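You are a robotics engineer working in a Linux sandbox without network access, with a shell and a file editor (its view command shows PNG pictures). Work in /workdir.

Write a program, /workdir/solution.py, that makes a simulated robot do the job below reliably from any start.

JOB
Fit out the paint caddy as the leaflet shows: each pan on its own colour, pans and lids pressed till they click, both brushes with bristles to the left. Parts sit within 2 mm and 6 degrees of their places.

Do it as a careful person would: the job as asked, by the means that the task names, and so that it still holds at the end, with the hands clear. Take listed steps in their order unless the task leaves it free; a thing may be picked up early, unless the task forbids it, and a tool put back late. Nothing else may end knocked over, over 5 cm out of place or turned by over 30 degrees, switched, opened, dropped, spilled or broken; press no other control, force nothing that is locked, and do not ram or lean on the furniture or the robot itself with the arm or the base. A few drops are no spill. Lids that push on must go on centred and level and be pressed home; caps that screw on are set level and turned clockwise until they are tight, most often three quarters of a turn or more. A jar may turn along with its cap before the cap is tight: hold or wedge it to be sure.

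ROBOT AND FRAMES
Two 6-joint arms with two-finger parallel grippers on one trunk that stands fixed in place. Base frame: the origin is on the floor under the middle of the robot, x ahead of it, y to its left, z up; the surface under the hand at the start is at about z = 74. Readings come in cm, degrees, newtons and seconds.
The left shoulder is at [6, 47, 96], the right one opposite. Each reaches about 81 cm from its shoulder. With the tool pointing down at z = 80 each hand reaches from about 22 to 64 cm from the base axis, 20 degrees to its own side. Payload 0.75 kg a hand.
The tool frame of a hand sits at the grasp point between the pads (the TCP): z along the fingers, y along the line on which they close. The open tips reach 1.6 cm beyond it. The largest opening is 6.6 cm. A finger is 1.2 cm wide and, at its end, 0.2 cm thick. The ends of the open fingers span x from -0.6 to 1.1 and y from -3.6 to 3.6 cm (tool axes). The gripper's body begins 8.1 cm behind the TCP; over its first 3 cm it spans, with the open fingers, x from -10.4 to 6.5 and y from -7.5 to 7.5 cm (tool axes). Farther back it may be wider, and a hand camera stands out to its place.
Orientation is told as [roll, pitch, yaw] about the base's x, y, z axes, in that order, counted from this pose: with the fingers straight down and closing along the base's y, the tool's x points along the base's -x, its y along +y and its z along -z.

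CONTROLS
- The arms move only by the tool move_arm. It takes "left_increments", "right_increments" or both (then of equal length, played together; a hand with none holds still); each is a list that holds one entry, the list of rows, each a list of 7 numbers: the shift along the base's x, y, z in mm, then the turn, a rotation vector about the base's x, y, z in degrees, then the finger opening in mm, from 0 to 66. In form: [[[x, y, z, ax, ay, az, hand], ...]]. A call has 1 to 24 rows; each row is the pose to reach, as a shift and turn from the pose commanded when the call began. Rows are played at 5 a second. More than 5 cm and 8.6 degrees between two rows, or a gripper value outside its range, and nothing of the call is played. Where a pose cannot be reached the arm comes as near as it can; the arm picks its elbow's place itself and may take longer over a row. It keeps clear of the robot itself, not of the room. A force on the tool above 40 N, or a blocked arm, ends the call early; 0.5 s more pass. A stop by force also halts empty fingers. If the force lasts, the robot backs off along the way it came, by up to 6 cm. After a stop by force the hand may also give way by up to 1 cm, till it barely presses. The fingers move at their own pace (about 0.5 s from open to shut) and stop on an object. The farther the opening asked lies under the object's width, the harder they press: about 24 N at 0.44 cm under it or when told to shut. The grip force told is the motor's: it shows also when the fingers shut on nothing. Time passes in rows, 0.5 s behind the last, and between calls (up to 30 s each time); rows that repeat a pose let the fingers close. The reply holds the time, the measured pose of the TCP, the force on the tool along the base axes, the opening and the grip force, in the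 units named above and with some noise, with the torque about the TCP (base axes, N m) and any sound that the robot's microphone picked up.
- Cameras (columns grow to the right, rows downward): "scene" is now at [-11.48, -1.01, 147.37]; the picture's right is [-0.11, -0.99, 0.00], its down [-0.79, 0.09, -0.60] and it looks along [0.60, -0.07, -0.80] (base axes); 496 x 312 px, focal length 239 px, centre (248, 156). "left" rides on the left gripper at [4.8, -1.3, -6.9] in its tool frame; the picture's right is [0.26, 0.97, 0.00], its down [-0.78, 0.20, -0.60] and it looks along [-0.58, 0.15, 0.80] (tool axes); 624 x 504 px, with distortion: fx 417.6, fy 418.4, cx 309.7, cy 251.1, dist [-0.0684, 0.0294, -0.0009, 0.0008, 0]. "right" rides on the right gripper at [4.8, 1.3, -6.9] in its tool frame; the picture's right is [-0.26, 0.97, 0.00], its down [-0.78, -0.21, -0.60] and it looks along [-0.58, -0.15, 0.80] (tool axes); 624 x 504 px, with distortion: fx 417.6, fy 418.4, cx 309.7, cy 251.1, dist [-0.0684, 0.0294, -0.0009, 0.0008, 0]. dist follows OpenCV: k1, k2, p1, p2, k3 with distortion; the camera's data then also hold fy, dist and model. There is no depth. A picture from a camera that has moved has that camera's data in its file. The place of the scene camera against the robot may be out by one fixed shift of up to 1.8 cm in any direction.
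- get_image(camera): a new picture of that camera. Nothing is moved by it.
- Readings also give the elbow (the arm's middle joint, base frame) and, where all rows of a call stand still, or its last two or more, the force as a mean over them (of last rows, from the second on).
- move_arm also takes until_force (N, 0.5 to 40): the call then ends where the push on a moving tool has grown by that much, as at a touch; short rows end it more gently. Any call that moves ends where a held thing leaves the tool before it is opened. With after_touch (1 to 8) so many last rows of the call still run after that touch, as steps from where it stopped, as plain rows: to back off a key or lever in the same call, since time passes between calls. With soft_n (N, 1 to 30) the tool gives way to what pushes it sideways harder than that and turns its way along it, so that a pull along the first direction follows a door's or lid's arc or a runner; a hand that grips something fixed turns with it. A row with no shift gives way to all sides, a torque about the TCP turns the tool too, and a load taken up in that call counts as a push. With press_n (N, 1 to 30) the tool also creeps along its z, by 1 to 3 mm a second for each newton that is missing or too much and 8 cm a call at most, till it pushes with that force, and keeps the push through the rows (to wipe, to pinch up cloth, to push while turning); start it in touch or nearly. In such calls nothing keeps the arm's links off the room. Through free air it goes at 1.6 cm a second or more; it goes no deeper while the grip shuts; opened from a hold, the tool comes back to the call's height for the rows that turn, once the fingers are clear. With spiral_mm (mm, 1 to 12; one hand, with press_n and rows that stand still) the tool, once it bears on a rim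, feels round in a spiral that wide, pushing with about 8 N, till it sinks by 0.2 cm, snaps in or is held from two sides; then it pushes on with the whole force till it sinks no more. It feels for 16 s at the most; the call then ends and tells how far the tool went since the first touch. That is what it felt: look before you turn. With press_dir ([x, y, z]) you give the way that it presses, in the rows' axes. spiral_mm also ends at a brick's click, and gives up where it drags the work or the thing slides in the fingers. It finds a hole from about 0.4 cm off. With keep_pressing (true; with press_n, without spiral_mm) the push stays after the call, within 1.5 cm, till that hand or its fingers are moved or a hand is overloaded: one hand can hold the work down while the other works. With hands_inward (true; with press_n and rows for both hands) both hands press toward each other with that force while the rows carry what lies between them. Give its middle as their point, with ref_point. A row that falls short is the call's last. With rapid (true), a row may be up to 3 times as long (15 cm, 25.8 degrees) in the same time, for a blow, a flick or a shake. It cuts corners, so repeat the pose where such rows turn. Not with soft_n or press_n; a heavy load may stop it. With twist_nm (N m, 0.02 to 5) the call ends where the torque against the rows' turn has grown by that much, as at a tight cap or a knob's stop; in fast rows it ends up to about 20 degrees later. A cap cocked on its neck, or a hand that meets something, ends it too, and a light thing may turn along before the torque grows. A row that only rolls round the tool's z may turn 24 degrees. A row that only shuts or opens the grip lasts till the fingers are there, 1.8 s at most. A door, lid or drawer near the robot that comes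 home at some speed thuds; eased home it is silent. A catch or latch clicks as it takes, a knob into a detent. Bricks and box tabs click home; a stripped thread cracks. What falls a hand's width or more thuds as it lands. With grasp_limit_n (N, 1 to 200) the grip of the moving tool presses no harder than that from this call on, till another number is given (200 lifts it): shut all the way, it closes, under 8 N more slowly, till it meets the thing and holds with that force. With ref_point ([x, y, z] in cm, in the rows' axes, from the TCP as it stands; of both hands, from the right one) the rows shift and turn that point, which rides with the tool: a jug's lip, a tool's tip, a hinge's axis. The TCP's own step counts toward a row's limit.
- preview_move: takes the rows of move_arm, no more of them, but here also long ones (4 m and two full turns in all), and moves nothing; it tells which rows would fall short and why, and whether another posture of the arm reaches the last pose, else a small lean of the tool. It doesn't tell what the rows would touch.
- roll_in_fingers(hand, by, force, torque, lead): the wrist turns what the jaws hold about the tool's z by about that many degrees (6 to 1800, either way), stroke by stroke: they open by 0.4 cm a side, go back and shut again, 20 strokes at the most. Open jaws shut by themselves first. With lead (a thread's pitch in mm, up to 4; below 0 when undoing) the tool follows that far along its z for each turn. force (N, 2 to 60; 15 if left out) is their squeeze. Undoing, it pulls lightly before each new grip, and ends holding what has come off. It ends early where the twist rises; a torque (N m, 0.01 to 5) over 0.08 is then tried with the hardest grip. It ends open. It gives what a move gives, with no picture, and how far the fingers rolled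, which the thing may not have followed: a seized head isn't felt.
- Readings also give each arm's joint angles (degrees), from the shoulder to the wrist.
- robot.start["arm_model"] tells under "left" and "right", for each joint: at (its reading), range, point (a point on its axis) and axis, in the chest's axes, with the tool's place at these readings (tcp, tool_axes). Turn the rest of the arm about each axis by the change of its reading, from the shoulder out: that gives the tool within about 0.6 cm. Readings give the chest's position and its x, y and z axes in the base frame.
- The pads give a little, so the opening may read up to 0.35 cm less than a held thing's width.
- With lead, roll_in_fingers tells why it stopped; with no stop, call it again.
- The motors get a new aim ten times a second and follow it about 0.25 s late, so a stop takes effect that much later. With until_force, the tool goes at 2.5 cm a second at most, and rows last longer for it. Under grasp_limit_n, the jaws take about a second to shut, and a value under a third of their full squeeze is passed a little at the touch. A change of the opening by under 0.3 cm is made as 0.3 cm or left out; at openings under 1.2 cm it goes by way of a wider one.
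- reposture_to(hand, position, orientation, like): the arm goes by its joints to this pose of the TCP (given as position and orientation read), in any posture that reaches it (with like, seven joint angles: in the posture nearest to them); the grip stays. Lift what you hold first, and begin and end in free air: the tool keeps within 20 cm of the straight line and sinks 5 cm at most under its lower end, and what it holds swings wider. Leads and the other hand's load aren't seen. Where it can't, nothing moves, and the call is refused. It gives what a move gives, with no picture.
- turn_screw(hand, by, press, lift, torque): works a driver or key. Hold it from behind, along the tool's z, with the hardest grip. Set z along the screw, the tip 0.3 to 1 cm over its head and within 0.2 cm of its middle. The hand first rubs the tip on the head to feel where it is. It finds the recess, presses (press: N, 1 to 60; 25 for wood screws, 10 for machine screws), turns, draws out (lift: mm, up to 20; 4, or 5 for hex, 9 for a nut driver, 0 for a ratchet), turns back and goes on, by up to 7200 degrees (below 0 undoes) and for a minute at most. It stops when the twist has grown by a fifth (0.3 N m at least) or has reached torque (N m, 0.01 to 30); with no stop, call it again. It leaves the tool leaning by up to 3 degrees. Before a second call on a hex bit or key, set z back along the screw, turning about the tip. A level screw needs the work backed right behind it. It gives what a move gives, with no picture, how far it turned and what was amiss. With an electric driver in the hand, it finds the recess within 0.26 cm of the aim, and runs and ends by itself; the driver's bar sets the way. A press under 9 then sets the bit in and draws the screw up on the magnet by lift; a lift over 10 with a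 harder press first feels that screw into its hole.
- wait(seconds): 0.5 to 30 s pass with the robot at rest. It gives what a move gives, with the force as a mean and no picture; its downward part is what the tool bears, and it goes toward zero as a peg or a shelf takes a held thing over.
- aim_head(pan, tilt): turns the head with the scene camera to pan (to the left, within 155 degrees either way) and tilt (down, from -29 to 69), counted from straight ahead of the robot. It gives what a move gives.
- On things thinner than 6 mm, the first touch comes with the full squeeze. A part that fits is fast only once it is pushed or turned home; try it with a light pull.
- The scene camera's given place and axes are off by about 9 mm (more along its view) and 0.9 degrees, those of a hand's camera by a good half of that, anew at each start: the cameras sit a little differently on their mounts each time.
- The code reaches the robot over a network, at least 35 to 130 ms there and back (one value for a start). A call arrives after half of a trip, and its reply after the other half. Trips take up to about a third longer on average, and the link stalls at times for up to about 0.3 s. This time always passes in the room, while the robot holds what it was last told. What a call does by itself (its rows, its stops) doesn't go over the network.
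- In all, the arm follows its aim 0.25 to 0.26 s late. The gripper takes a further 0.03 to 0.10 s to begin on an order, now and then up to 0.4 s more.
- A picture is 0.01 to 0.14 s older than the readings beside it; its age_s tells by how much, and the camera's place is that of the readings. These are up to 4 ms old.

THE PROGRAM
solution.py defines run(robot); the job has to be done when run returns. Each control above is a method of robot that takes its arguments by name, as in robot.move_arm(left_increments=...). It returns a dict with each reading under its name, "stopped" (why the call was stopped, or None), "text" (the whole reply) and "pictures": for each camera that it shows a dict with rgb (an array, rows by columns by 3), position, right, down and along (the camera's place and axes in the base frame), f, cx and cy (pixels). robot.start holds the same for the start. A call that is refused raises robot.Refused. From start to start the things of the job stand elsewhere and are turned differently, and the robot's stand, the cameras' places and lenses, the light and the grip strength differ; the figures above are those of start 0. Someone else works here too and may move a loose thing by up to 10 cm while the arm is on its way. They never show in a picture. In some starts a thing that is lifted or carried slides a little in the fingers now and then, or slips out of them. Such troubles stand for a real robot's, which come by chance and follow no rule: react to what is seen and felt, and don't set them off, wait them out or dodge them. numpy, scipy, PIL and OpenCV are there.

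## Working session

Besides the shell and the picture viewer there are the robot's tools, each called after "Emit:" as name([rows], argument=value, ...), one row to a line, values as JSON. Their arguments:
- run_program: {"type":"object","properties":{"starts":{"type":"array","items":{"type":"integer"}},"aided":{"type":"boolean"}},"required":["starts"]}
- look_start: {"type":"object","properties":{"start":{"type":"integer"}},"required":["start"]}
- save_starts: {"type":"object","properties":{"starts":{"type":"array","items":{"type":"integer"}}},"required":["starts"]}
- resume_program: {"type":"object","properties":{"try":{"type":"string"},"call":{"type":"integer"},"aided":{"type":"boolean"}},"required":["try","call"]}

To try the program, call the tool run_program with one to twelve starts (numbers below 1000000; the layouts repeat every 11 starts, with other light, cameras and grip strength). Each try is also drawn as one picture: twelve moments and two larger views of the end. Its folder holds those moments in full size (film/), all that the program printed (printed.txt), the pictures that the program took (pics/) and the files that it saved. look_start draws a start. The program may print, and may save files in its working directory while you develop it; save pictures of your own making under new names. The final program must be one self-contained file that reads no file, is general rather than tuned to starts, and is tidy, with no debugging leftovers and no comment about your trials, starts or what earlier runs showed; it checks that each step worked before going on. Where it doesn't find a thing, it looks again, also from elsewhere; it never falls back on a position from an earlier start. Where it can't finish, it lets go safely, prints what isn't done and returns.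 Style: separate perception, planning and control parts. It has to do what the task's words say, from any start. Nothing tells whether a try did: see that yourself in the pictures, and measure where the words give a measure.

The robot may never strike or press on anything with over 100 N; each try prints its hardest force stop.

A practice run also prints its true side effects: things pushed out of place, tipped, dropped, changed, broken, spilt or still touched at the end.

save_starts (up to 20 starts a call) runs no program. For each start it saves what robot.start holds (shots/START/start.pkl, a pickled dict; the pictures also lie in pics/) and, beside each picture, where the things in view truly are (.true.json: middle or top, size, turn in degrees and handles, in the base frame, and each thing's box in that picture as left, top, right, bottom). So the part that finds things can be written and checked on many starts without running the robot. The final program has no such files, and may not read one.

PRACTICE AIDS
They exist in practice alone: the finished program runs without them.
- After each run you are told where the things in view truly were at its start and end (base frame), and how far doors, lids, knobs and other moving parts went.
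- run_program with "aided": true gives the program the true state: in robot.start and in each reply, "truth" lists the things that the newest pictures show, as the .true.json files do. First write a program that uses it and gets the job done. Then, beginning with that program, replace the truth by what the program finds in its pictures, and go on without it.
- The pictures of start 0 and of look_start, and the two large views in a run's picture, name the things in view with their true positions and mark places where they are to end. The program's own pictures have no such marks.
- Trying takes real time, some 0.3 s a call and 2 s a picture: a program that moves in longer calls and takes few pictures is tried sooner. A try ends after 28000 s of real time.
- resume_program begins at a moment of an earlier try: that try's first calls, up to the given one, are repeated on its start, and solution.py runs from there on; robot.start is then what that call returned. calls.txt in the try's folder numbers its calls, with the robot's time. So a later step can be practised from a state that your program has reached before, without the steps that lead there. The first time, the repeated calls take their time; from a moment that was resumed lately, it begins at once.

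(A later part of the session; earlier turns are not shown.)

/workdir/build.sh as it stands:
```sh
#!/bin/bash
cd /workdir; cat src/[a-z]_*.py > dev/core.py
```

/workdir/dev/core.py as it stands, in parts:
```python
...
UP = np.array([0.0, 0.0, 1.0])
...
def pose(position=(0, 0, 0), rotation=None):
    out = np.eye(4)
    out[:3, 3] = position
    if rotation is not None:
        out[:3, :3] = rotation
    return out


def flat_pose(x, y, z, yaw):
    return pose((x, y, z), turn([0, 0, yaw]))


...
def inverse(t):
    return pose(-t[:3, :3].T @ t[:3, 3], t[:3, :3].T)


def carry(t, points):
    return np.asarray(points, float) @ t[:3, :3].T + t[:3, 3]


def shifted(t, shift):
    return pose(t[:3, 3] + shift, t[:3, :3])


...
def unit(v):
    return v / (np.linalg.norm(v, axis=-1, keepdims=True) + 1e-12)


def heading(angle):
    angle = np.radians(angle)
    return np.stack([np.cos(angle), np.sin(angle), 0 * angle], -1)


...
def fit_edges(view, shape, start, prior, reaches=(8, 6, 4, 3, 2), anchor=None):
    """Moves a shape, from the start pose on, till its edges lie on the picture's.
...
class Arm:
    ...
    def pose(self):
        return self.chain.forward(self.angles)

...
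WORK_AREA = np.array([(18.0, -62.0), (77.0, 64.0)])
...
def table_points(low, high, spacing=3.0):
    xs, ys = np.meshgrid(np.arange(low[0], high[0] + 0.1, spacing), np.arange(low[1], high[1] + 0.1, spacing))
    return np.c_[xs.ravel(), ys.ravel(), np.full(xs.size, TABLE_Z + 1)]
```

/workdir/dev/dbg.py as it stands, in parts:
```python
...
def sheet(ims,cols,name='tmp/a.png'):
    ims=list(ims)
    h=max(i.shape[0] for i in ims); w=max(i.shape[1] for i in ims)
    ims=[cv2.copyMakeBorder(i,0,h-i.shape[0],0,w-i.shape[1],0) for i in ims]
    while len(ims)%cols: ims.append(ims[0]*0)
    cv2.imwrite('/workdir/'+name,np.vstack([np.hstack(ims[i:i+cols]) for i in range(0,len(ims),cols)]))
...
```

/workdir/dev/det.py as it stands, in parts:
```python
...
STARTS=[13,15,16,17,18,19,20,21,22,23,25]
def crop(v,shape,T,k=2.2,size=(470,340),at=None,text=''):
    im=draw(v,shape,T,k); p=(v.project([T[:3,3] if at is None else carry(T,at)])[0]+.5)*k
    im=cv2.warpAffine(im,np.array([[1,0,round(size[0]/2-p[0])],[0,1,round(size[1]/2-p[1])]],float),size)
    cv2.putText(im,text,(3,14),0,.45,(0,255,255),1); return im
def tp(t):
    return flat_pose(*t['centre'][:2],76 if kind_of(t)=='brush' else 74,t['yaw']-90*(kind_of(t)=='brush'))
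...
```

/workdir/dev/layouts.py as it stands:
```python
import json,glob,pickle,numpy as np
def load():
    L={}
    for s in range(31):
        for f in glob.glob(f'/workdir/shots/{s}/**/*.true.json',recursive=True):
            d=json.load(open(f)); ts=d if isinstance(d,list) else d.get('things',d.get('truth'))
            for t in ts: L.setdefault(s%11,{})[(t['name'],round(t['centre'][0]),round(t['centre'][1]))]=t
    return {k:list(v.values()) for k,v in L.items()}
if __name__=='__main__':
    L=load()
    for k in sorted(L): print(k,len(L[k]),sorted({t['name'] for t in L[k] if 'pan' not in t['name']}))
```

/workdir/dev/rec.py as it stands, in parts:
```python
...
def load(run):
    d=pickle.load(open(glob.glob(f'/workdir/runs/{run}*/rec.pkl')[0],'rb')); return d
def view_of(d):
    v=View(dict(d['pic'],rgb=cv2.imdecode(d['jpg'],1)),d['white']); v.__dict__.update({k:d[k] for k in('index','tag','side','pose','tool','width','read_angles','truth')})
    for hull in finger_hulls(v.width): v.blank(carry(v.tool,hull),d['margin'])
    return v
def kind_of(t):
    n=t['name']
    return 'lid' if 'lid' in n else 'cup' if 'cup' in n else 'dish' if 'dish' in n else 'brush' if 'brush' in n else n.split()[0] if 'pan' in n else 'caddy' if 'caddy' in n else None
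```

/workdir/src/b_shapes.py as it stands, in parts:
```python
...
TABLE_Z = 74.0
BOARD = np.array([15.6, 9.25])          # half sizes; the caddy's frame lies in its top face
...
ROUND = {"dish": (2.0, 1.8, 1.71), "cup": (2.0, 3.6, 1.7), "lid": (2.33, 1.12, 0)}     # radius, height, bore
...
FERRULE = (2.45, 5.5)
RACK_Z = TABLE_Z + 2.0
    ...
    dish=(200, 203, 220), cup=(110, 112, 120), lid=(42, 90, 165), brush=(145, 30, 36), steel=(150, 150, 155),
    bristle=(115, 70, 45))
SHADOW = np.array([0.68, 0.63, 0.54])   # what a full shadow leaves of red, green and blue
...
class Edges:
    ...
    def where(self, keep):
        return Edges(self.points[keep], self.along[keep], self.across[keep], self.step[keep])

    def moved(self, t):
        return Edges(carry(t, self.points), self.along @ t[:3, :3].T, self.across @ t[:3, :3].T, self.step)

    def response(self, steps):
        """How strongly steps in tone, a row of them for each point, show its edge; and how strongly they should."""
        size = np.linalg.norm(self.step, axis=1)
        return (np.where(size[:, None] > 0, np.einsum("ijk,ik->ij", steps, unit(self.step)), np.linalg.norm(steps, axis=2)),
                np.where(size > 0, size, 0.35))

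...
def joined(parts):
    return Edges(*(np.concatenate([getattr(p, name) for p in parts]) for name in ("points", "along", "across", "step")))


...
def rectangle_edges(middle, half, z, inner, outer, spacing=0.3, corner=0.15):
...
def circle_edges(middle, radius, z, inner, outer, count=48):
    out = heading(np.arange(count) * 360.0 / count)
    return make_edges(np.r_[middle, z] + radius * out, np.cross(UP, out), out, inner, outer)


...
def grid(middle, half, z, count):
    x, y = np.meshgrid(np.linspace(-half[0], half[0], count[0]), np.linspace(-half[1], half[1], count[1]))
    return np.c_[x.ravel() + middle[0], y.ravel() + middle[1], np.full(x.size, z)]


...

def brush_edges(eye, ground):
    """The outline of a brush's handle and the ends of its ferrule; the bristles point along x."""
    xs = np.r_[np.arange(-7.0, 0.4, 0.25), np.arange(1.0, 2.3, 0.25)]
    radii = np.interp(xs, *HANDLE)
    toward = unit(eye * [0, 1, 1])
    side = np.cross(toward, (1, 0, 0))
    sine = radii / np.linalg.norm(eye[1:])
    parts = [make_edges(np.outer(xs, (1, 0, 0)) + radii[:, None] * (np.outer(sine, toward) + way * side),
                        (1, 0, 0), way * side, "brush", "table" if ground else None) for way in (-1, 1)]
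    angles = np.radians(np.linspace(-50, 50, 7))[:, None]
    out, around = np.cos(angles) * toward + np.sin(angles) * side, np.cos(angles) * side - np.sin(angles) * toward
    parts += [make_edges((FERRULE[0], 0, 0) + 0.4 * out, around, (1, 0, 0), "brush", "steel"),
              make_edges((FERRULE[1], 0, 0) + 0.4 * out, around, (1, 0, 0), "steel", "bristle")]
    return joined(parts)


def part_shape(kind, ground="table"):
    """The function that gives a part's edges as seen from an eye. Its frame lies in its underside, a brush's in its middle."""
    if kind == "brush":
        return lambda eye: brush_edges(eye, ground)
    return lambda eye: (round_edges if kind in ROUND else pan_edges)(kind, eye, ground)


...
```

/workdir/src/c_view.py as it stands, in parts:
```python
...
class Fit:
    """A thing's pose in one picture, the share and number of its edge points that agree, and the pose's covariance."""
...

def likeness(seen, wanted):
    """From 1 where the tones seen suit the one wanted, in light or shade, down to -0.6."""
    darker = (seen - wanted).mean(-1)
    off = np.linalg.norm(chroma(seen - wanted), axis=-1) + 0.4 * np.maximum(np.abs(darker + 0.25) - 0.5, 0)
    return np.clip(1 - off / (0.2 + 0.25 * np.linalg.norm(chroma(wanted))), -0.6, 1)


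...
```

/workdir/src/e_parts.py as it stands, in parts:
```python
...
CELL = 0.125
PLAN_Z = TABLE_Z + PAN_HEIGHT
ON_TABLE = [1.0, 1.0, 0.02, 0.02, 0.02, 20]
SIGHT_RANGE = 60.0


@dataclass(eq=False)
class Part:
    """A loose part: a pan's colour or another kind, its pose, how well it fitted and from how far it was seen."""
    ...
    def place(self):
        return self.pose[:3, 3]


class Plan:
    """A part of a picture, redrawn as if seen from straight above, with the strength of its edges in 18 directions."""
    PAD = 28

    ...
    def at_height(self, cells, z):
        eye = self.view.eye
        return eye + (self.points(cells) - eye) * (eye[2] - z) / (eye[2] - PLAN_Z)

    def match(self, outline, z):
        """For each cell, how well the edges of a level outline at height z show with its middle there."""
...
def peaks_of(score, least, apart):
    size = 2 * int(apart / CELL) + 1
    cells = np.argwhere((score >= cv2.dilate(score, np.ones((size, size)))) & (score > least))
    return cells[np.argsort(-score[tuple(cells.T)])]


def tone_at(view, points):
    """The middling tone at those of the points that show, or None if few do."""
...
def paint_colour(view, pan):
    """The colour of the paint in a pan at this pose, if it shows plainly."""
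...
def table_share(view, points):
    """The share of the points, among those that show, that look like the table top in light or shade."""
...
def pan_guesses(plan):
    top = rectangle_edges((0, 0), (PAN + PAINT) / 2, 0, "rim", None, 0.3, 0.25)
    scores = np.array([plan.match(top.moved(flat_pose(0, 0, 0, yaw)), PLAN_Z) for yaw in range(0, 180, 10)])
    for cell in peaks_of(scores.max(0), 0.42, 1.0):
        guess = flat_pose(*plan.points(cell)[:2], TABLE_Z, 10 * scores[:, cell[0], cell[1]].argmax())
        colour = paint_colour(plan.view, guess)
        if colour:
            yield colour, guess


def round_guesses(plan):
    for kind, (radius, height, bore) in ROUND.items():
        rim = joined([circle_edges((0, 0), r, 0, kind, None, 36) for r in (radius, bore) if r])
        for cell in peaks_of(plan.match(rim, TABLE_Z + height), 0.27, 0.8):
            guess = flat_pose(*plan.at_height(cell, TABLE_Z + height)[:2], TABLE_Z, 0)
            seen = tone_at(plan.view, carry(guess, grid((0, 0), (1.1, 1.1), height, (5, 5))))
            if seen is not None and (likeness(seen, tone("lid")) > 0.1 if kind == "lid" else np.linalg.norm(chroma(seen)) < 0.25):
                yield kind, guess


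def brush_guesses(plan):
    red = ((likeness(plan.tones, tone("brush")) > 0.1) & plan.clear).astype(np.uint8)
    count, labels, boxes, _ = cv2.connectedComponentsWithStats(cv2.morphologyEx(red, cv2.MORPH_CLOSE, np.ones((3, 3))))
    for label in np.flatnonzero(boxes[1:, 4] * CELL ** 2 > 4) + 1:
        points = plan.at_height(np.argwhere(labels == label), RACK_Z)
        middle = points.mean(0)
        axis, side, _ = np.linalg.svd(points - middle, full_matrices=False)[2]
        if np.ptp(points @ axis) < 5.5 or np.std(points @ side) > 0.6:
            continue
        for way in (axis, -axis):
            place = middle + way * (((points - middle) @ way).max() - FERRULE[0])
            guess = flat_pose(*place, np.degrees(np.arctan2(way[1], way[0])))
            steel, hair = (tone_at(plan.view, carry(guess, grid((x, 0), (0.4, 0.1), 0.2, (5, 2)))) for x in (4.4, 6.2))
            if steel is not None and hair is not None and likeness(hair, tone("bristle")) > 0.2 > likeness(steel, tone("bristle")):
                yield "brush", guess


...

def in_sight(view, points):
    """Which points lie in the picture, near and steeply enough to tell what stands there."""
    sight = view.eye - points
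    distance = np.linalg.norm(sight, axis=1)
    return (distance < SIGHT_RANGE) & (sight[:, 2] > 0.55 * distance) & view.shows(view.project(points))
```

View /workdir/tmp/a.png

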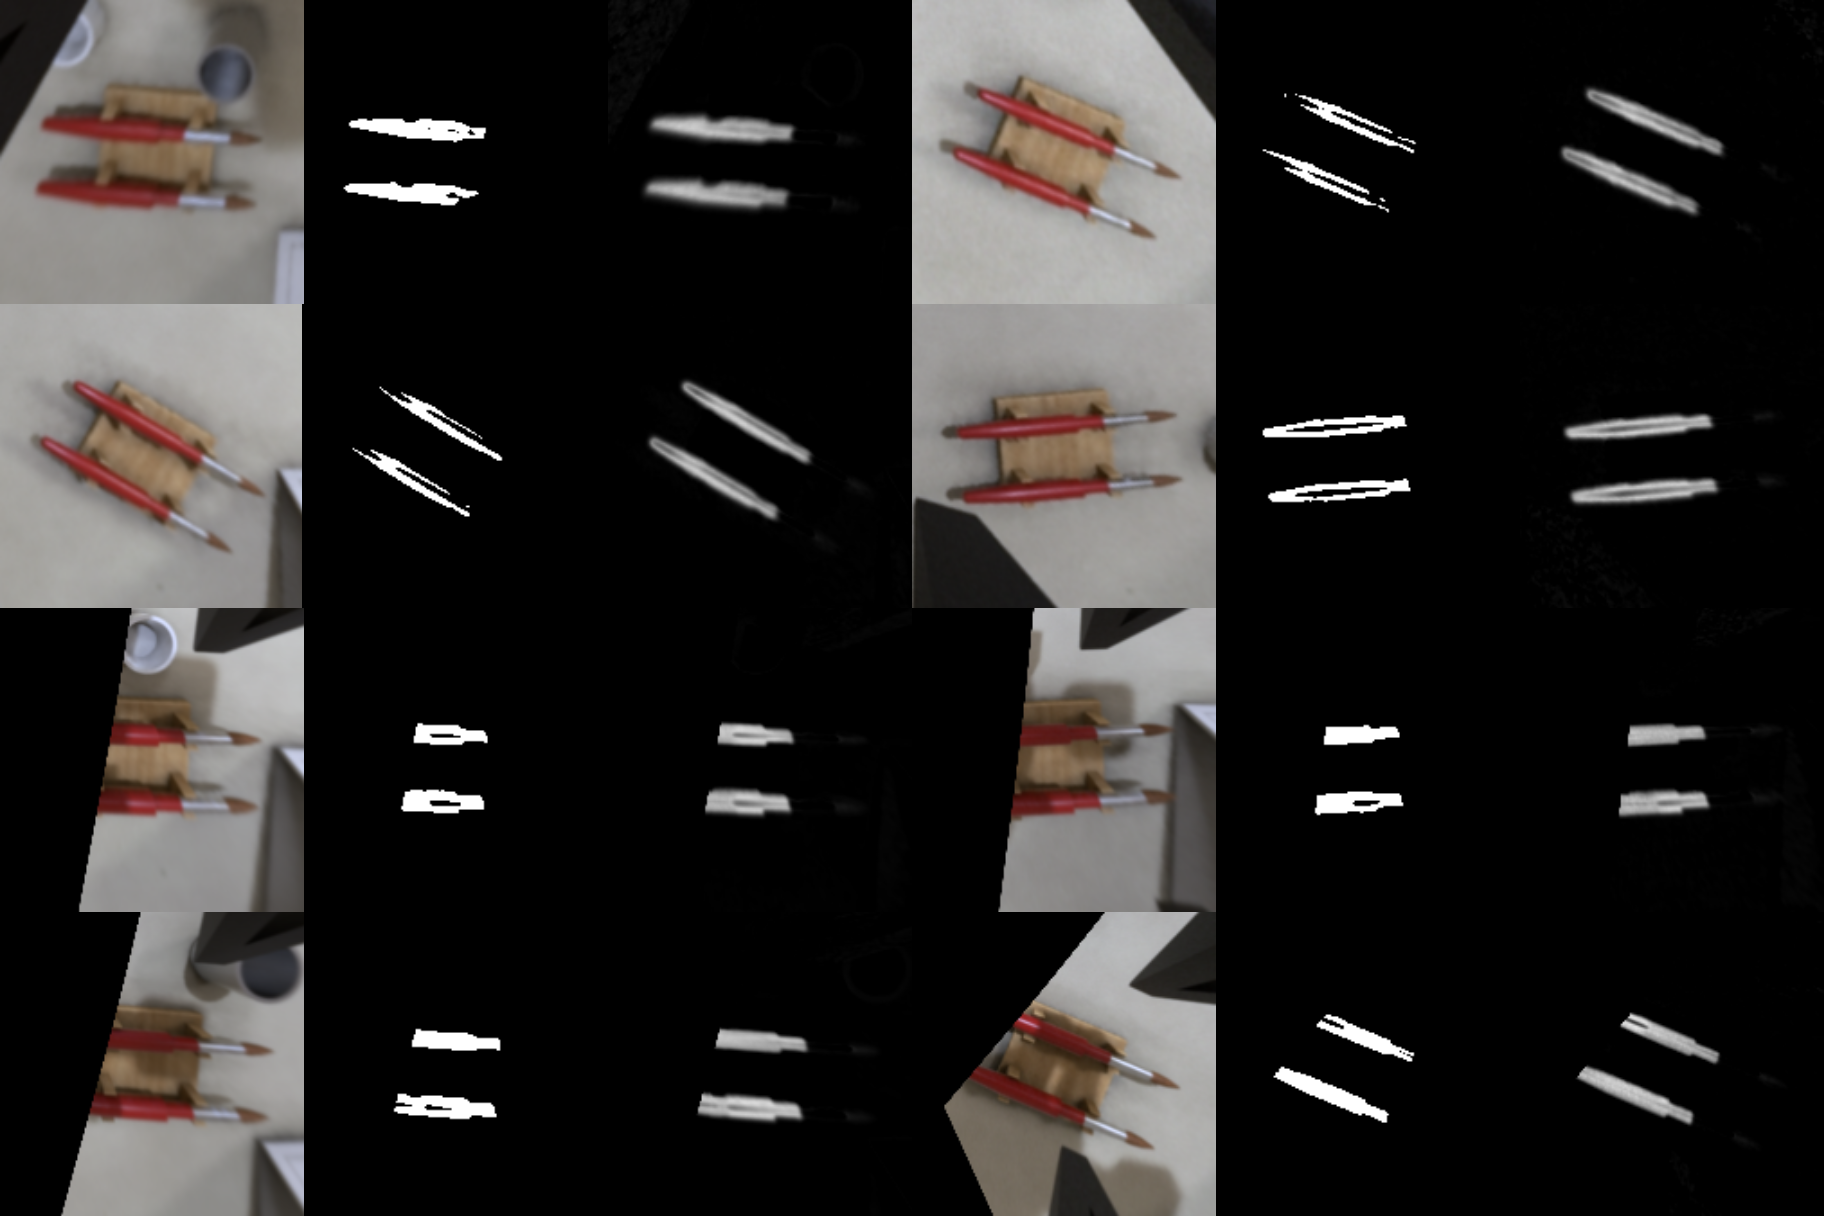

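```bash
cd /workdir && python - <<'E'
s=open('src/b_shapes.py').read()
s=s.replace('def brush_edges(eye, ground):','def brush_edges(eye):').replace('"brush", "table" if ground else None) for way','"brush", "dull") for way')
s=s.replace('        return lambda eye: brush_edges(eye, ground)','        return brush_edges').replace('    bristle=(115, 70, 45))','    bristle=(125, 78, 50), dull=(75, 66, 56))')
open('src/b_shapes.py','w').write(s)
s=open('src/e_parts.py').read()
s=s.replace('''    for cell in peaks_of(scores.max(0), 0.42, 1.0):
        guess = flat_pose(*plan.points(cell)[:2], TABLE_Z, 10 * scores[:, cell[0], cell[1]].argmax())
        colour = paint_colour(plan.view, guess)
        if colour:
''','''    for i, j in peaks_of(scores.max(0), 0.52, 0.7):
        guess = flat_pose(*plan.points((i, j))[:2], TABLE_Z, 10 * scores[:, i, j].argmax())
        colour = paint_colour(plan.view, guess)
        if colour and (colour != "white" or scores[:, i, j].max() > 0.68):
''')
s=s.replace('peaks_of(plan.match(rim, TABLE_Z + height), 0.27, 0.8)','peaks_of(plan.match(rim, TABLE_Z + height), 0.48, 0.6)')
a=s.index('def brush_guesses'); b=s.index('def in_sight')
s=s[:a]+'''def redness(tones):
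    red, green, blue = np.moveaxis(tones, -1, 0)
    return red - green - np.maximum(green - blue, 0)


def brush_guesses(plan):
    _, labels, boxes, _ = cv2.connectedComponentsWithStats(((redness(plan.tones) > 0.4) & plan.clear).astype(np.uint8))
    for label in np.flatnonzero(boxes[1:, 4] * CELL ** 2 > 3) + 1:
        points = plan.at_height(np.argwhere(labels == label), RACK_Z)
        middle = points.mean(0)
        axis, side, _ = np.linalg.svd(points - middle, full_matrices=False)[2]
        if not 4 < np.ptp(points @ axis) < 12 or np.std(points @ side) > 0.55:
            continue
        for way in (axis, -axis):
            place = middle + way * (((points - middle) @ way).max() - FERRULE[0])
            guess = flat_pose(*place, np.degrees(np.arctan2(way[1], way[0])))
            steel, hair = (tone_at(plan.view, carry(guess, grid((x, 0), (0.4, 0.15), 0.1, (5, 3)))) for x in (4.4, 6.2))
            if steel is not None and hair is not None and hair[0] - hair[2] > max(0.35, steel[0] - steel[2] + 0.25):
                yield "brush", guess


def fit_part(view, kind, guess):
    """The part at about this pose, if its edges show there and the table shows round it."""
    place = guess[:3, 3]
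    ring = place + np.concatenate([heading(np.arange(24) * 15.0) * r for r in ((8, 9) if kind == "brush" else (3.3, 4.0))])
    if table_share(view, ring + UP) < 0.5:
        return None
    distance = np.linalg.norm(view.eye - place)
    reach = int(np.clip((240 if kind == "brush" else 120) / distance, 3, 14))
    fit = fit_edges(view, part_shape(kind), guess, ON_TABLE, (reach, (reach + 2) // 2, 3, 2))
    return Part(kind, fit.pose, fit.share, distance) if fit.share > LEAST_SHARE.get(kind, 0.62) else None


def find_parts(view, caddy, around=None, within=SIGHT_RANGE):
    """The parts that the view shows standing on the table or lying on the rack, near the point given or anywhere."""
    points = table_points(*WORK_AREA, 1.5)
    near = np.linalg.norm((points - (view.eye if around is None else around))[:, :2], axis=1) < within
    points = points[near & in_sight(view, points)]
    if not len(points):
        return []
    plan = Plan(view, points[:, :2].min(0) - 1, points[:, :2].max(0) + 1)
    found = [fit_part(view, kind, guess) for kind, guess in (*pan_guesses(plan), *round_guesses(plan), *brush_guesses(plan))
             if off_caddy(caddy, guess[:3, 3]) > 0 and in_sight(view, guess[None, :3, 3])[0]]
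    parts = []
    for part in sorted(filter(None, found), key=lambda part: -part.share):
        if not any(part.overlaps(other) for other in parts):
            parts.append(part)
    return parts


def off_caddy(caddy, points):
    """How far the points lie outside the board's outline."""
    return np.linalg.norm(np.maximum(np.abs(carry(inverse(caddy), points)[..., :2]) - BOARD, 0), axis=-1)


'''+s[b:]
s=s.replace('SIGHT_RANGE = 60.0\n','SIGHT_RANGE = 60.0\nLEAST_SHARE = {"cup": 0.45, "dish": 0.55, "white": 0.55, "brush": 0.45}\n')
s=s.replace('''        return self.pose[:3, 3]

''','''        return self.pose[:3, 3]

    def overlaps(self, other):
        return np.linalg.norm((self.place - other.place)[:2]) < sum(1.9 if p.kind in ROUND else 1.0 for p in (self, other))

''',1)
open('src/e_parts.py','w').write(s)
E
./build.sh; python dev/det.py
```

```text
white   {'ok': 56, 'MISS': 10, 'WRONG': 0, 'FALSE': 1} close miss 0 [0.67 0.76 0.79] false [0.68]
yellow  {'ok': 34, 'MISS': 3, 'WRONG': 1, 'FALSE': 0} close miss 0 [0.78 0.91 1.  ] false []
orange  {'ok': 42, 'MISS': 0, 'WRONG': 0, 'FALSE': 0} close miss 0 [0.86 1.   1.  ] false []
red     {'ok': 61, 'MISS': 8, 'WRONG': 0, 'FALSE': 0} close miss 1 [0.85 1.   1.  ] false []
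pink    {'ok': 45, 'MISS': 0, 'WRONG': 0, 'FALSE': 0} close miss 0 [0.8  0.89 0.98] false []
purple  {'ok': 38, 'MISS': 0, 'WRONG': 0, 'FALSE': 0} close miss 0 [0.85 1.   1.  ] false []
blue    {'ok': 53, 'MISS': 0, 'WRONG': 0, 'FALSE': 0} close miss 0 [0.81 0.99 1.  ] false []
teal    {'ok': 42, 'MISS': 0, 'WRONG': 0, 'FALSE': 0} close miss 0 [0.85 0.99 1.  ] false []
green   {'ok': 42, 'MISS': 0, 'WRONG': 0, 'FALSE': 0} close miss 0 [0.91 1.   1.  ] false []
gold    {'ok': 45, 'MISS': 0, 'WRONG': 0, 'FALSE': 0} close miss 0 [0.85 0.99 1.  ] false []
brown   {'ok': 49, 'MISS': 0, 'WRONG': 0, 'FALSE': 0} close miss 0 [0.87 1.   1.  ] false []
black   {'ok': 51, 'MISS': 0, 'WRONG': 0, 'FALSE': 0} close miss 0 [0.9  0.99 1.  ] false []
dish    {'ok': 76, 'MISS': 1, 'WRONG': 4, 'FALSE': 0} close miss 1 [0.68 0.77 0.83] false []
cup     {'ok': 74, 'MISS': 3, 'WRONG': 0, 'FALSE': 1} close miss 1 [0.52 0.59 0.68] false [0.61]
lid     {'ok': 79, 'MISS': 0, 'WRONG': 0, 'FALSE': 1} close miss 0 [0.77 0.84 0.9 ] false [0.67]
brush   {'ok': 67, 'MISS': 5, 'WRONG': 0, 'FALSE': 0} close miss 0 [0.76 0.83 0.91] false []
30.013054847717285
```

View /workdir/tmp/a.png

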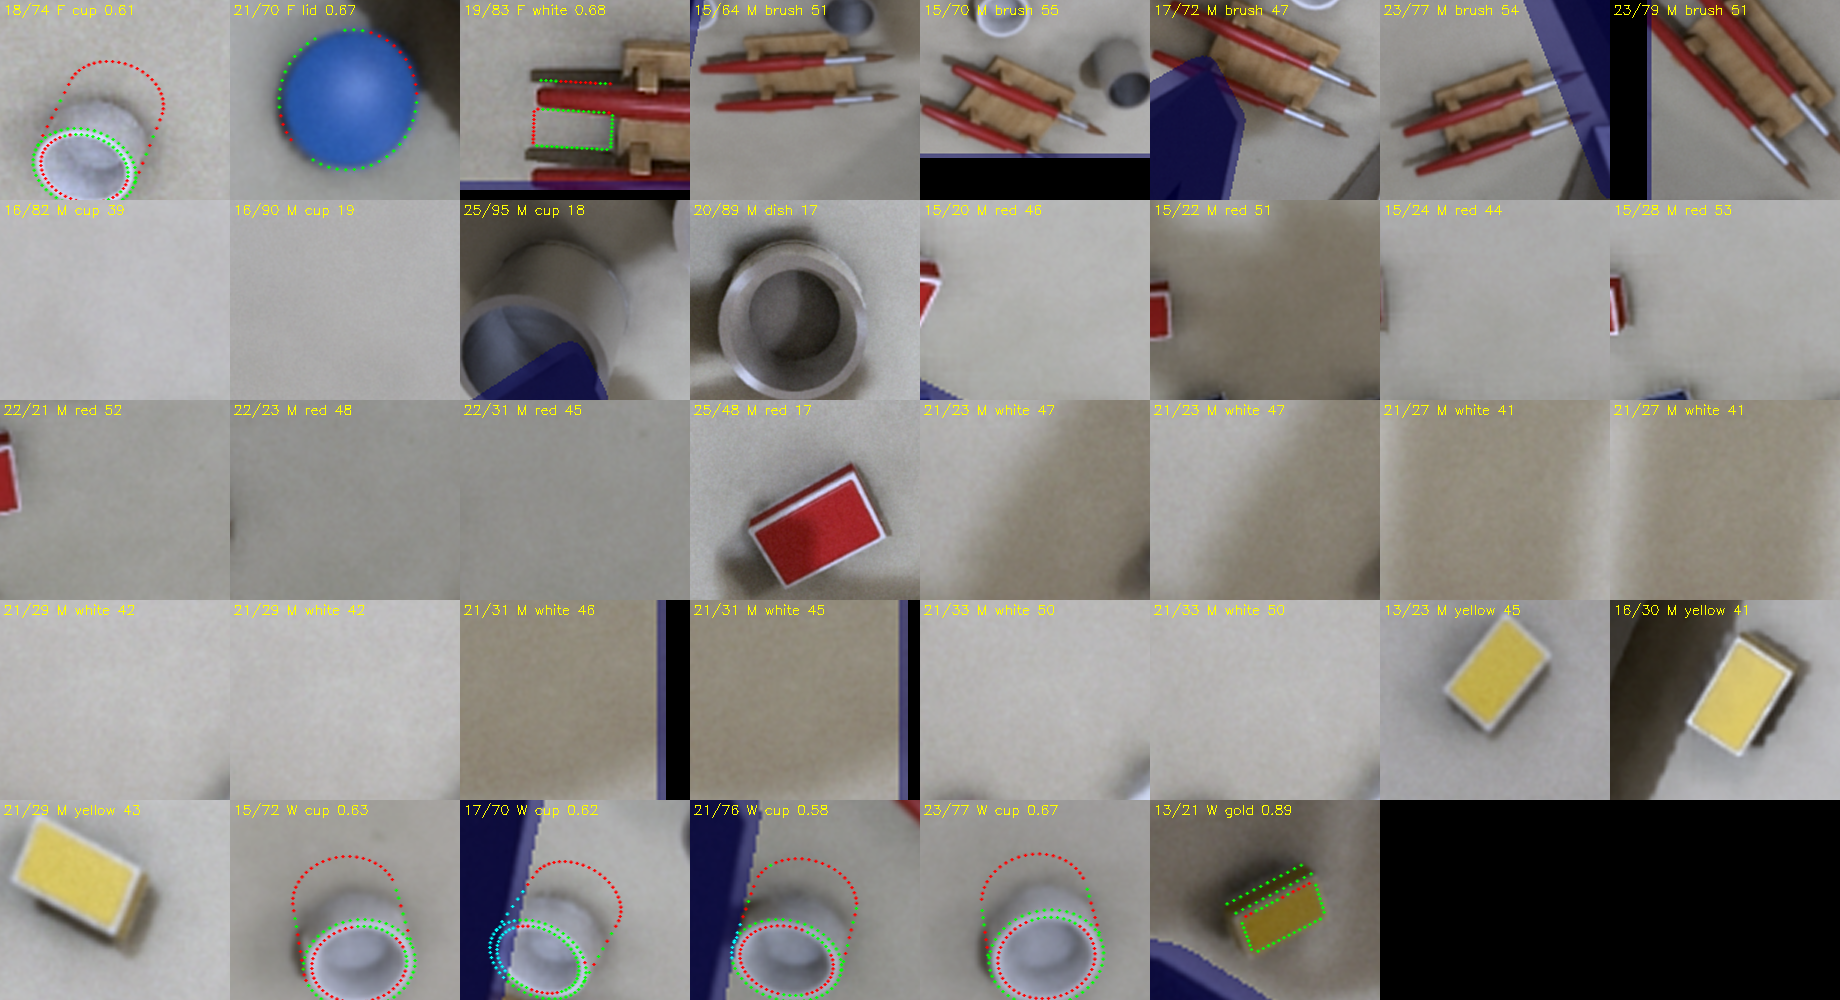

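```bash
cd /workdir && cat > tmp/t.py <<'E'
import sys; sys.path.insert(0,'dev')
from det import *
for s,i,k in((25,48,'red'),(20,89,'dish'),(13,23,'yellow'),(16,30,'yellow'),(21,29,'yellow'),(15,72,'dish'),(23,77,'dish')):
    d=load(f'018_start{s}'); v=view_of([x for x in d['views'] if x['index']==i][0])
    for t in v.truth:
        if kind_of(t)!=k: continue
        c=np.array(t['centre']); plan=Plan(v,c[:2]-2,c[:2]+2)
        if k=='dish': sc=plan.match(joined([circle_edges((0,0),r,0,k,None,36) for r in (2,1.7)]),75.8)
        else: sc=np.max([plan.match(rectangle_edges((0,0),(PAN+PAINT)/2,0,'rim',None,.3,.25).moved(flat_pose(0,0,0,y)),PLAN_Z) for y in range(0,180,10)],0)
        gs=[g for g in (*pan_guesses(plan),*round_guesses(plan))]
        ring=c+np.concatenate([heading(np.arange(24)*15.)*r for r in(3.3,4)])
        print(s,i,k,'score',sc.max().round(2),[(kk,round(fit_edges(v,part_shape(kk),g,ON_TABLE,(6,4,3,2)).share,2)) for kk,g in gs],'table',round(table_share(v,ring),2),(lambda x:x is not None and np.exp(x)-15)(tone_at(v,ring)),(lambda x:x is not None and np.exp(x)-15)(tone_at(v,carry(tp(t),grid((0,0),PAINT*.7,1.5,(4,6))))))
E
python tmp/t.py
```

```text
25 48 red score 0.91 [('red', np.float64(1.0)), ('red', np.float64(0.44))] table 1.0 [168.49 169.54 169.44] [116.64  37.51  40.91]
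20 89 dish score 0.8 [('black', np.float64(0.11)), ('black', np.float64(0.08)), ('black', np.float64(0.05)), ('dish', np.float64(0.66)), ('cup', np.float64(0.41))] table 1.0 [168.37 170.24 170.82] [54.59 51.44 45.83]
20 89 dish score 0.03 [] table 1.0 False False
13 23 yellow score 0.82 [('yellow', np.float64(0.5))] table 1.0 [162.28 161.78 163.11] [184.54 169.7   89.53]
16 30 yellow score 0.87 [('yellow', np.float64(0.0)), ('brown', np.float64(0.35)), ('brown', np.float64(0.32))] table 1.0 [167.91 168.1  168.65] [209.95 192.03 112.27]
21 29 yellow score 0.88 [('yellow', np.float64(0.11))] table 1.0 [188.29 187.98 189.42] [214.08 197.59 104.43]
15 72 dish score 0.8 [('dish', np.float64(0.68)), ('cup', np.float64(0.54))] table 0.98 [159.71 158.02 156.98] [133.08 137.04 154.16]
15 72 dish score 0.77 [('dish', np.float64(0.7)), ('cup', np.float64(0.56))] table 1.0 [158.79 157.33 153.53] [142.58 148.02 167.11]
23 77 dish score 0.83 [('dish', np.float64(0.76)), ('cup', np.float64(0.58))] table 1.0 [152.56 151.08 149.04] [134.88 140.21 157.55]
23 77 dish score 0.8 [('dish', np.float64(0.74)), ('cup', np.float64(0.53))] table 1.0 [147.69 146.45 142.95] [130.66 134.91 149.74]
```

```bash
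cd /workdir && python - <<'E'
s=open('src/e_parts.py').read()
s=s.replace('(240 if kind == "brush" else 120) / distance','(240 if kind == "brush" else 85) / distance')
s=s.replace('"dish": 0.55,','"dish": 0.48,')
open('src/e_parts.py','w').write(s)
s=open('src/b_shapes.py').read()
s=s.replace('np.where(size > 0, size, 0.35))','np.where(size > 0, np.minimum(size, 0.9), 0.35))')
open('src/b_shapes.py','w').write(s)
E
./build.sh; python dev/det.py | grep -v "'MISS': 0, 'WRONG': 0, 'FALSE': 0"; cat > tmp/t.py <<'E'
import sys; sys.path.insert(0,'dev')
from det import *
for s,i,k in((25,48,'red'),(20,89,'dish'),(15,72,'dish')):
    d=load(f'018_start{s}'); v=view_of([x for x in d['views'] if x['index']==i][0])
    print([(p.kind,p.place,round(p.share,2)) for p in find_parts(v,d['C'])],[t['centre'] for t in v.truth if kind_of(t)==k])
E
python tmp/t.py
```

```text
white   {'ok': 56, 'MISS': 10, 'WRONG': 0, 'FALSE': 1} close miss 0 [0.67 0.76 0.79] false [0.68]
yellow  {'ok': 38, 'MISS': 0, 'WRONG': 1, 'FALSE': 0} close miss 0 [0.88 1.   1.  ] false []
red     {'ok': 62, 'MISS': 7, 'WRONG': 0, 'FALSE': 0} close miss 0 [0.94 1.   1.  ] false []
brown   {'ok': 49, 'MISS': 0, 'WRONG': 0, 'FALSE': 4} close miss 0 [0.9 1.  1. ] false [0.66 0.68 0.7 ]
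dish    {'ok': 74, 'MISS': 3, 'WRONG': 4, 'FALSE': 0} close miss 3 [0.68 0.78 0.84] false []
cup     {'ok': 73, 'MISS': 3, 'WRONG': 1, 'FALSE': 1} close miss 1 [0.53 0.59 0.68] false [0.61]
lid     {'ok': 79, 'MISS': 0, 'WRONG': 0, 'FALSE': 2} close miss 0 [0.77 0.84 0.9 ] false [0.68 0.69]
brush   {'ok': 67, 'MISS': 5, 'WRONG': 1, 'FALSE': 0} close miss 0 [0.77 0.83 0.91] false []
28.459396839141846
[('blue', array([54.11, 34.99, 74.  ]), np.float64(1.0)), ('teal', array([56.12, 41.46, 74.  ]), np.float64(0.86)), ('red', array([47.63, 34.28, 74.  ]), np.float64(0.65))] [[47.4, 34.2, 74.8]]
[('lid', array([ 44.74, -22.78,  74.  ]), np.float64(0.9)), ('cup', array([ 51.88, -33.23,  74.  ]), np.float64(0.56))] [[34.3, -41.7, 74.9], [31.5, -28.7, 74.9]]
[('dish', array([ 61.36, -25.6 ,  74.  ]), np.float64(0.65)), ('cup', array([ 60.27, -41.32,  74.  ]), np.float64(0.63))] [[61.2, -25.5, 74.9], [61.6, -40.9, 74.9]]
```

```bash
cd /workdir && cat > tmp/t.py <<'E'
import sys; sys.path.insert(0,'dev')
from det import *
for s in STARTS:
    d=load(f'018_start{s}'); o=[]
    for x in d['views']:
        if not x['tag'].startswith('close'): continue
        k=x['tag'].split()[1]; v=view_of(x); c=carry(v.tool,(0,0,9)); plan=Plan(v,c[:2]-(7 if k=='brush' else 2),c[:2]+(7 if k=='brush' else 2))
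        gs=[g for kk,g in (*pan_guesses(plan),*round_guesses(plan),*brush_guesses(plan)) if kk==k][:1]
        for g in gs:
            r=(12,6,3,2) if k=='brush' else (5,3,3,2)
            a=fit_edges(v,part_shape(k),g,ON_TABLE,r); b=fit_edges(v,part_shape(k),g,[1,1,.3,.02,.02,20],r)
            o.append(f'{k[:3]} {a.share:.2f}>{b.share:.2f} {b.pose[2,3]-g[2,3]:+.2f}')
    print(s,' | '.join(o))
E
python tmp/t.py
```

```text
13 whi 1.00>1.00 -0.05 | yel 1.00>1.00 -0.08 | red 1.00>1.00 -0.08 | cup 0.94>0.94 -0.09 | dis 0.68>0.67 -0.01 | bru 0.83>0.77 +0.20
15 whi 0.76>0.76 -0.04 | yel 1.00>1.00 +0.06 | red 1.00>1.00 +0.05 | cup 0.48>0.81 -0.04 | dis 0.81>0.80 -0.09 | bru 0.76>0.89 -0.17
16 whi 0.76>0.76 -0.06 | yel 1.00>1.00 +0.05 | red 0.45>0.45 +0.06 | bro 1.00>1.00 +0.00 | cup 0.96>0.95 -0.06 | dis 0.93>0.92 -0.08 | bru 0.72>0.84 -0.08
17 whi 1.00>1.00 +0.16 | yel 1.00>1.00 +0.17 | red 1.00>1.00 +0.12 | cup 0.93>0.93 -0.01 | dis 0.77>0.77 -0.06 | bru 0.78>0.78 -0.02
18 whi 1.00>1.00 +0.13 | yel 1.00>1.00 +0.03 | red 1.00>1.00 +0.02 | cup 0.91>0.94 -0.04 | dis 0.74>0.72 -0.03 | bru 0.75>0.80 +0.07
19 whi 0.76>0.76 -0.02 | bla 1.00>1.00 -0.09 | yel 1.00>1.00 -0.09 | red 1.00>1.00 -0.04 | bro 1.00>1.00 -0.02 | cup 0.90>0.89 -0.09 | dis 0.81>0.80 -0.02 | bru 0.81>0.85 -0.19
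20 whi 1.00>1.00 -0.01 | yel 1.00>1.00 +0.05 | red 1.00>1.00 +0.04 | cup 0.95>0.98 +0.04 | dis 0.71>0.50 +0.06 | bru 0.74>0.86 -0.33
21 whi 1.00>1.00 +0.17 | yel 1.00>1.00 -0.05 | red 1.00>1.00 -0.04 | cup 0.91>0.91 +0.00 | dis 0.23>0.20 +0.05 | bru 0.83>0.78 +0.06
22 whi 0.76>0.76 +0.12 | yel 1.00>1.00 +0.16 | red 1.00>1.00 +0.05 | cup 0.94>0.95 -0.11 | dis 0.93>0.92 -0.06 | bru 0.83>0.81 +0.06
23 whi 1.00>1.00 +0.09 | yel 1.00>1.00 +0.10 | red 1.00>1.00 +0.04 | cup 0.86>0.89 -0.03 | dis 0.93>0.93 -0.02 | bru 0.90>0.90 -0.01
25 whi 0.76>0.76 -0.10 | yel 1.00>1.00 -0.15 | red 1.00>1.00 -0.10 | cup 0.81>0.82 -0.07 | dis 0.19>0.17 +0.04 | bru 0.87>0.88 +0.01
```

```bash
cd /workdir && cat > tmp/t.py <<'E'
import sys; sys.path.insert(0,'dev')
from det import *
ims=[]
for s,k in ((16,'red'),(25,'red'),(21,'dish'),(25,'dish'),(20,'dish'),(15,'cup')):
    d=load(f'018_start{s}')
    for x in d['views']:
        if x['tag']!='close '+k: continue
        v=view_of(x); c=carry(v.tool,(0,0,9)); pts=table_points(*WORK_AREA,1.5); pts=pts[in_sight(v,pts)]; plan=Plan(v,pts[:,:2].min(0)-1,pts[:,:2].max(0)+1)
        gs=[g for kk,g in (*pan_guesses(plan),*round_guesses(plan)) if kk==k and np.linalg.norm((g[:3,3]-c)[:2])<3]
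        print(s,k,len(gs))
        g=gs[0]; a=fit_edges(v,part_shape(k),g,ON_TABLE,(5,3,3,2))
        ims+=[crop(v,part_shape(k),g,2,(310,310),(0,0,1.5),'guess'),crop(v,part_shape(k),a.pose,2,(310,310),(0,0,1.5),f'{a.share:.2f}')]
sheet(ims,6)
E
python tmp/t.py
```

```text
16 red 1
25 red 2
21 dish 1
25 dish 1
20 dish 1
15 cup 1
```

View /workdir/tmp/a.png

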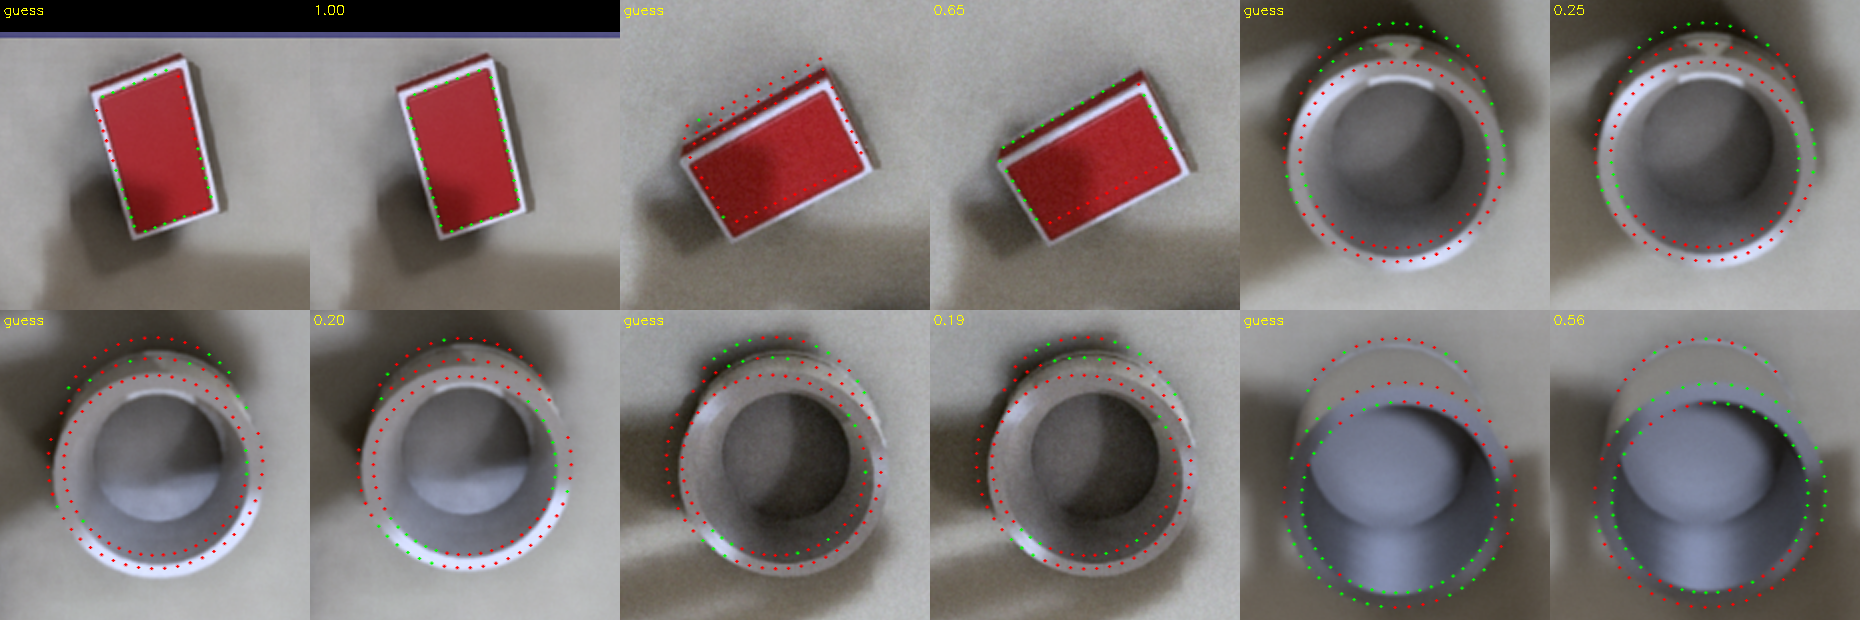

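```bash
cd /workdir && python - <<'E'
s=open('src/e_parts.py').read()
s=s.replace('''    fit = fit_edges(view, part_shape(kind), guess, ON_TABLE, (reach, (reach + 2) // 2, 3, 2))
''','''    onward = unit((place - view.eye) * (1, 1, 0))
    fit = best_fit(view, part_shape(kind), [shifted(guess, onward * d) for d in (0, 0.2, -0.2, 0.4)], ON_TABLE,
                   (reach, (reach + 2) // 2, 3, 2))
''')
s=s.replace('ON_TABLE = [1.0, 1.0, 0.02,','ON_TABLE = [1.0, 1.0, 0.04,').replace('"dish": 0.48,','"dish": 0.52,').replace('"cup": 0.45','"cup": 0.5').replace('"brush": 0.45','"brush": 0.55').replace('.get(kind, 0.62)','.get(kind, 0.7)').replace('"white": 0.55','"white": 0.6')
open('src/e_parts.py','w').write(s)
s=open('src/c_view.py').read()
s=s.replace('''def likeness(''','''def best_fit(view, shape, starts, prior, reaches, anchor=None):
    best = Fit(starts[0])
    for start in starts:
        if best.share < 0.92:
            best = max(best, fit_edges(view, shape, start, prior, reaches, anchor), key=lambda fit: fit.share)
    return best


def likeness(''')
open('src/c_view.py','w').write(s)
E
./build.sh; python dev/det.py | cut -c1-110
```

```text
white   {'ok': 55, 'MISS': 11, 'WRONG': 0, 'FALSE': 1} close miss 1 [0.67 0.76 0.84] false [0.68]
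yellow  {'ok': 40, 'MISS': 0, 'WRONG': 1, 'FALSE': 0} close miss 0 [0.92 1.   1.  ] false []
orange  {'ok': 43, 'MISS': 0, 'WRONG': 0, 'FALSE': 0} close miss 0 [0.94 1.   1.  ] false []
red     {'ok': 63, 'MISS': 7, 'WRONG': 0, 'FALSE': 0} close miss 0 [0.94 1.   1.  ] false []
pink    {'ok': 45, 'MISS': 0, 'WRONG': 0, 'FALSE': 0} close miss 0 [0.81 0.9  0.98] false []
purple  {'ok': 39, 'MISS': 0, 'WRONG': 0, 'FALSE': 0} close miss 0 [0.92 1.   1.  ] false []
blue    {'ok': 54, 'MISS': 0, 'WRONG': 0, 'FALSE': 0} close miss 0 [0.96 1.   1.  ] false []
teal    {'ok': 42, 'MISS': 0, 'WRONG': 0, 'FALSE': 0} close miss 0 [0.95 1.   1.  ] false []
green   {'ok': 43, 'MISS': 0, 'WRONG': 0, 'FALSE': 0} close miss 0 [0.99 1.   1.  ] false []
gold    {'ok': 45, 'MISS': 0, 'WRONG': 0, 'FALSE': 0} close miss 0 [0.94 1.   1.  ] false []
brown   {'ok': 49, 'MISS': 0, 'WRONG': 0, 'FALSE': 1} close miss 0 [0.9 1.  1. ] false [0.7]
black   {'ok': 52, 'MISS': 0, 'WRONG': 0, 'FALSE': 0} close miss 0 [0.99 1.   1.  ] false []
dish    {'ok': 77, 'MISS': 1, 'WRONG': 3, 'FALSE': 0} close miss 1 [0.68 0.79 0.84] false []
cup     {'ok': 72, 'MISS': 5, 'WRONG': 0, 'FALSE': 1} close miss 1 [0.56 0.62 0.7 ] false [0.61]
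lid     {'ok': 79, 'MISS': 0, 'WRONG': 0, 'FALSE': 0} close miss 0 [0.8  0.86 0.92] false []
brush   {'ok': 67, 'MISS': 5, 'WRONG': 0, 'FALSE': 0} close miss 0 [0.77 0.85 0.92] false []
72.5940272808075
```

```bash
cd /workdir && cat > tmp/t.py <<'E'
import sys; sys.path.insert(0,'dev')
from det import *
d=load('018_start16')
for n,name,kw,o,t in d['log']:
    if 39<=n<=47 and name=='move_arm': print(n,o['left_position'],o['left_orientation'],o['left_joint angles'],o['left_elbow'])
print([(kind_of(t),t['centre']) for t in d['known'] if t['centre'][0]<30])
import layouts
for k,L in sorted(layouts.load().items()): print(k,[(kind_of(t),t['centre'][:2]) for t in L if t['centre'][0]<31])
E
python tmp/t.py
```

```text
39 [46.63, 30.22, 79.93] [-1.5, 3.1, 28.8] [20.9, 31.4, 0.0, 97.0, 4.3, 52.6, 47.0] [25.39, 39.59, 118.5]
40 [46.8, 30.09, 85.72] [-2.1, 3.4, 28.5] [20.7, 25.5, 0.0, 94.2, 4.5, 61.0, 47.0] [23.08, 40.48, 120.51]
41 [20.69, 22.81, 84.55] [-3.8, 0.2, -49.9] [56.0, 2.1, 0.0, 133.0, 5.5, 44.8, 2.2] [10.0, 41.1, 125.79]
43 [20.69, 22.81, 84.55] [-3.8, 0.2, -49.9] [56.0, 2.1, 0.0, 133.1, 5.5, 44.8, 2.2] [9.91, 41.1, 125.8]
44 [20.68, 22.82, 84.55] [-3.8, 0.2, -49.9] [56.0, 2.1, 0.0, 133.1, 5.5, 44.8, 2.2] [9.91, 41.1, 125.8]
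45 [20.68, 22.82, 84.55] [-3.8, 0.2, -49.9] [56.0, 2.1, 0.0, 133.1, 5.5, 44.7, 2.2] [9.9, 41.2, 125.78]
46 [20.62, 22.4, 90.81] [-4.6, -0.8, -51.1] [56.2, -6.3, 0.0, 128.0, 5.3, 57.3, 2.2] [7.51, 44.81, 126.48]
47 [49.91, 15.38, 87.13] [-5.9, -1.4, -56.1] [33.6, 44.0, 0.0, 58.4, 6.0, 78.7, -23.9] [26.91, 33.1, 113.51]
[('purple', [27.7, 7.7, 74.8]), ('yellow', [21.3, 23.4, 74.8])]
0 []
1 []
2 []
3 [('dish', [30.5, -25.3])]
4 []
5 [('purple', [27.7, 7.7]), ('yellow', [21.3, 23.4])]
6 []
7 []
8 []
9 [('yellow', [29.8, 27.1])]
10 [('dish', [28.3, -28.6])]
```

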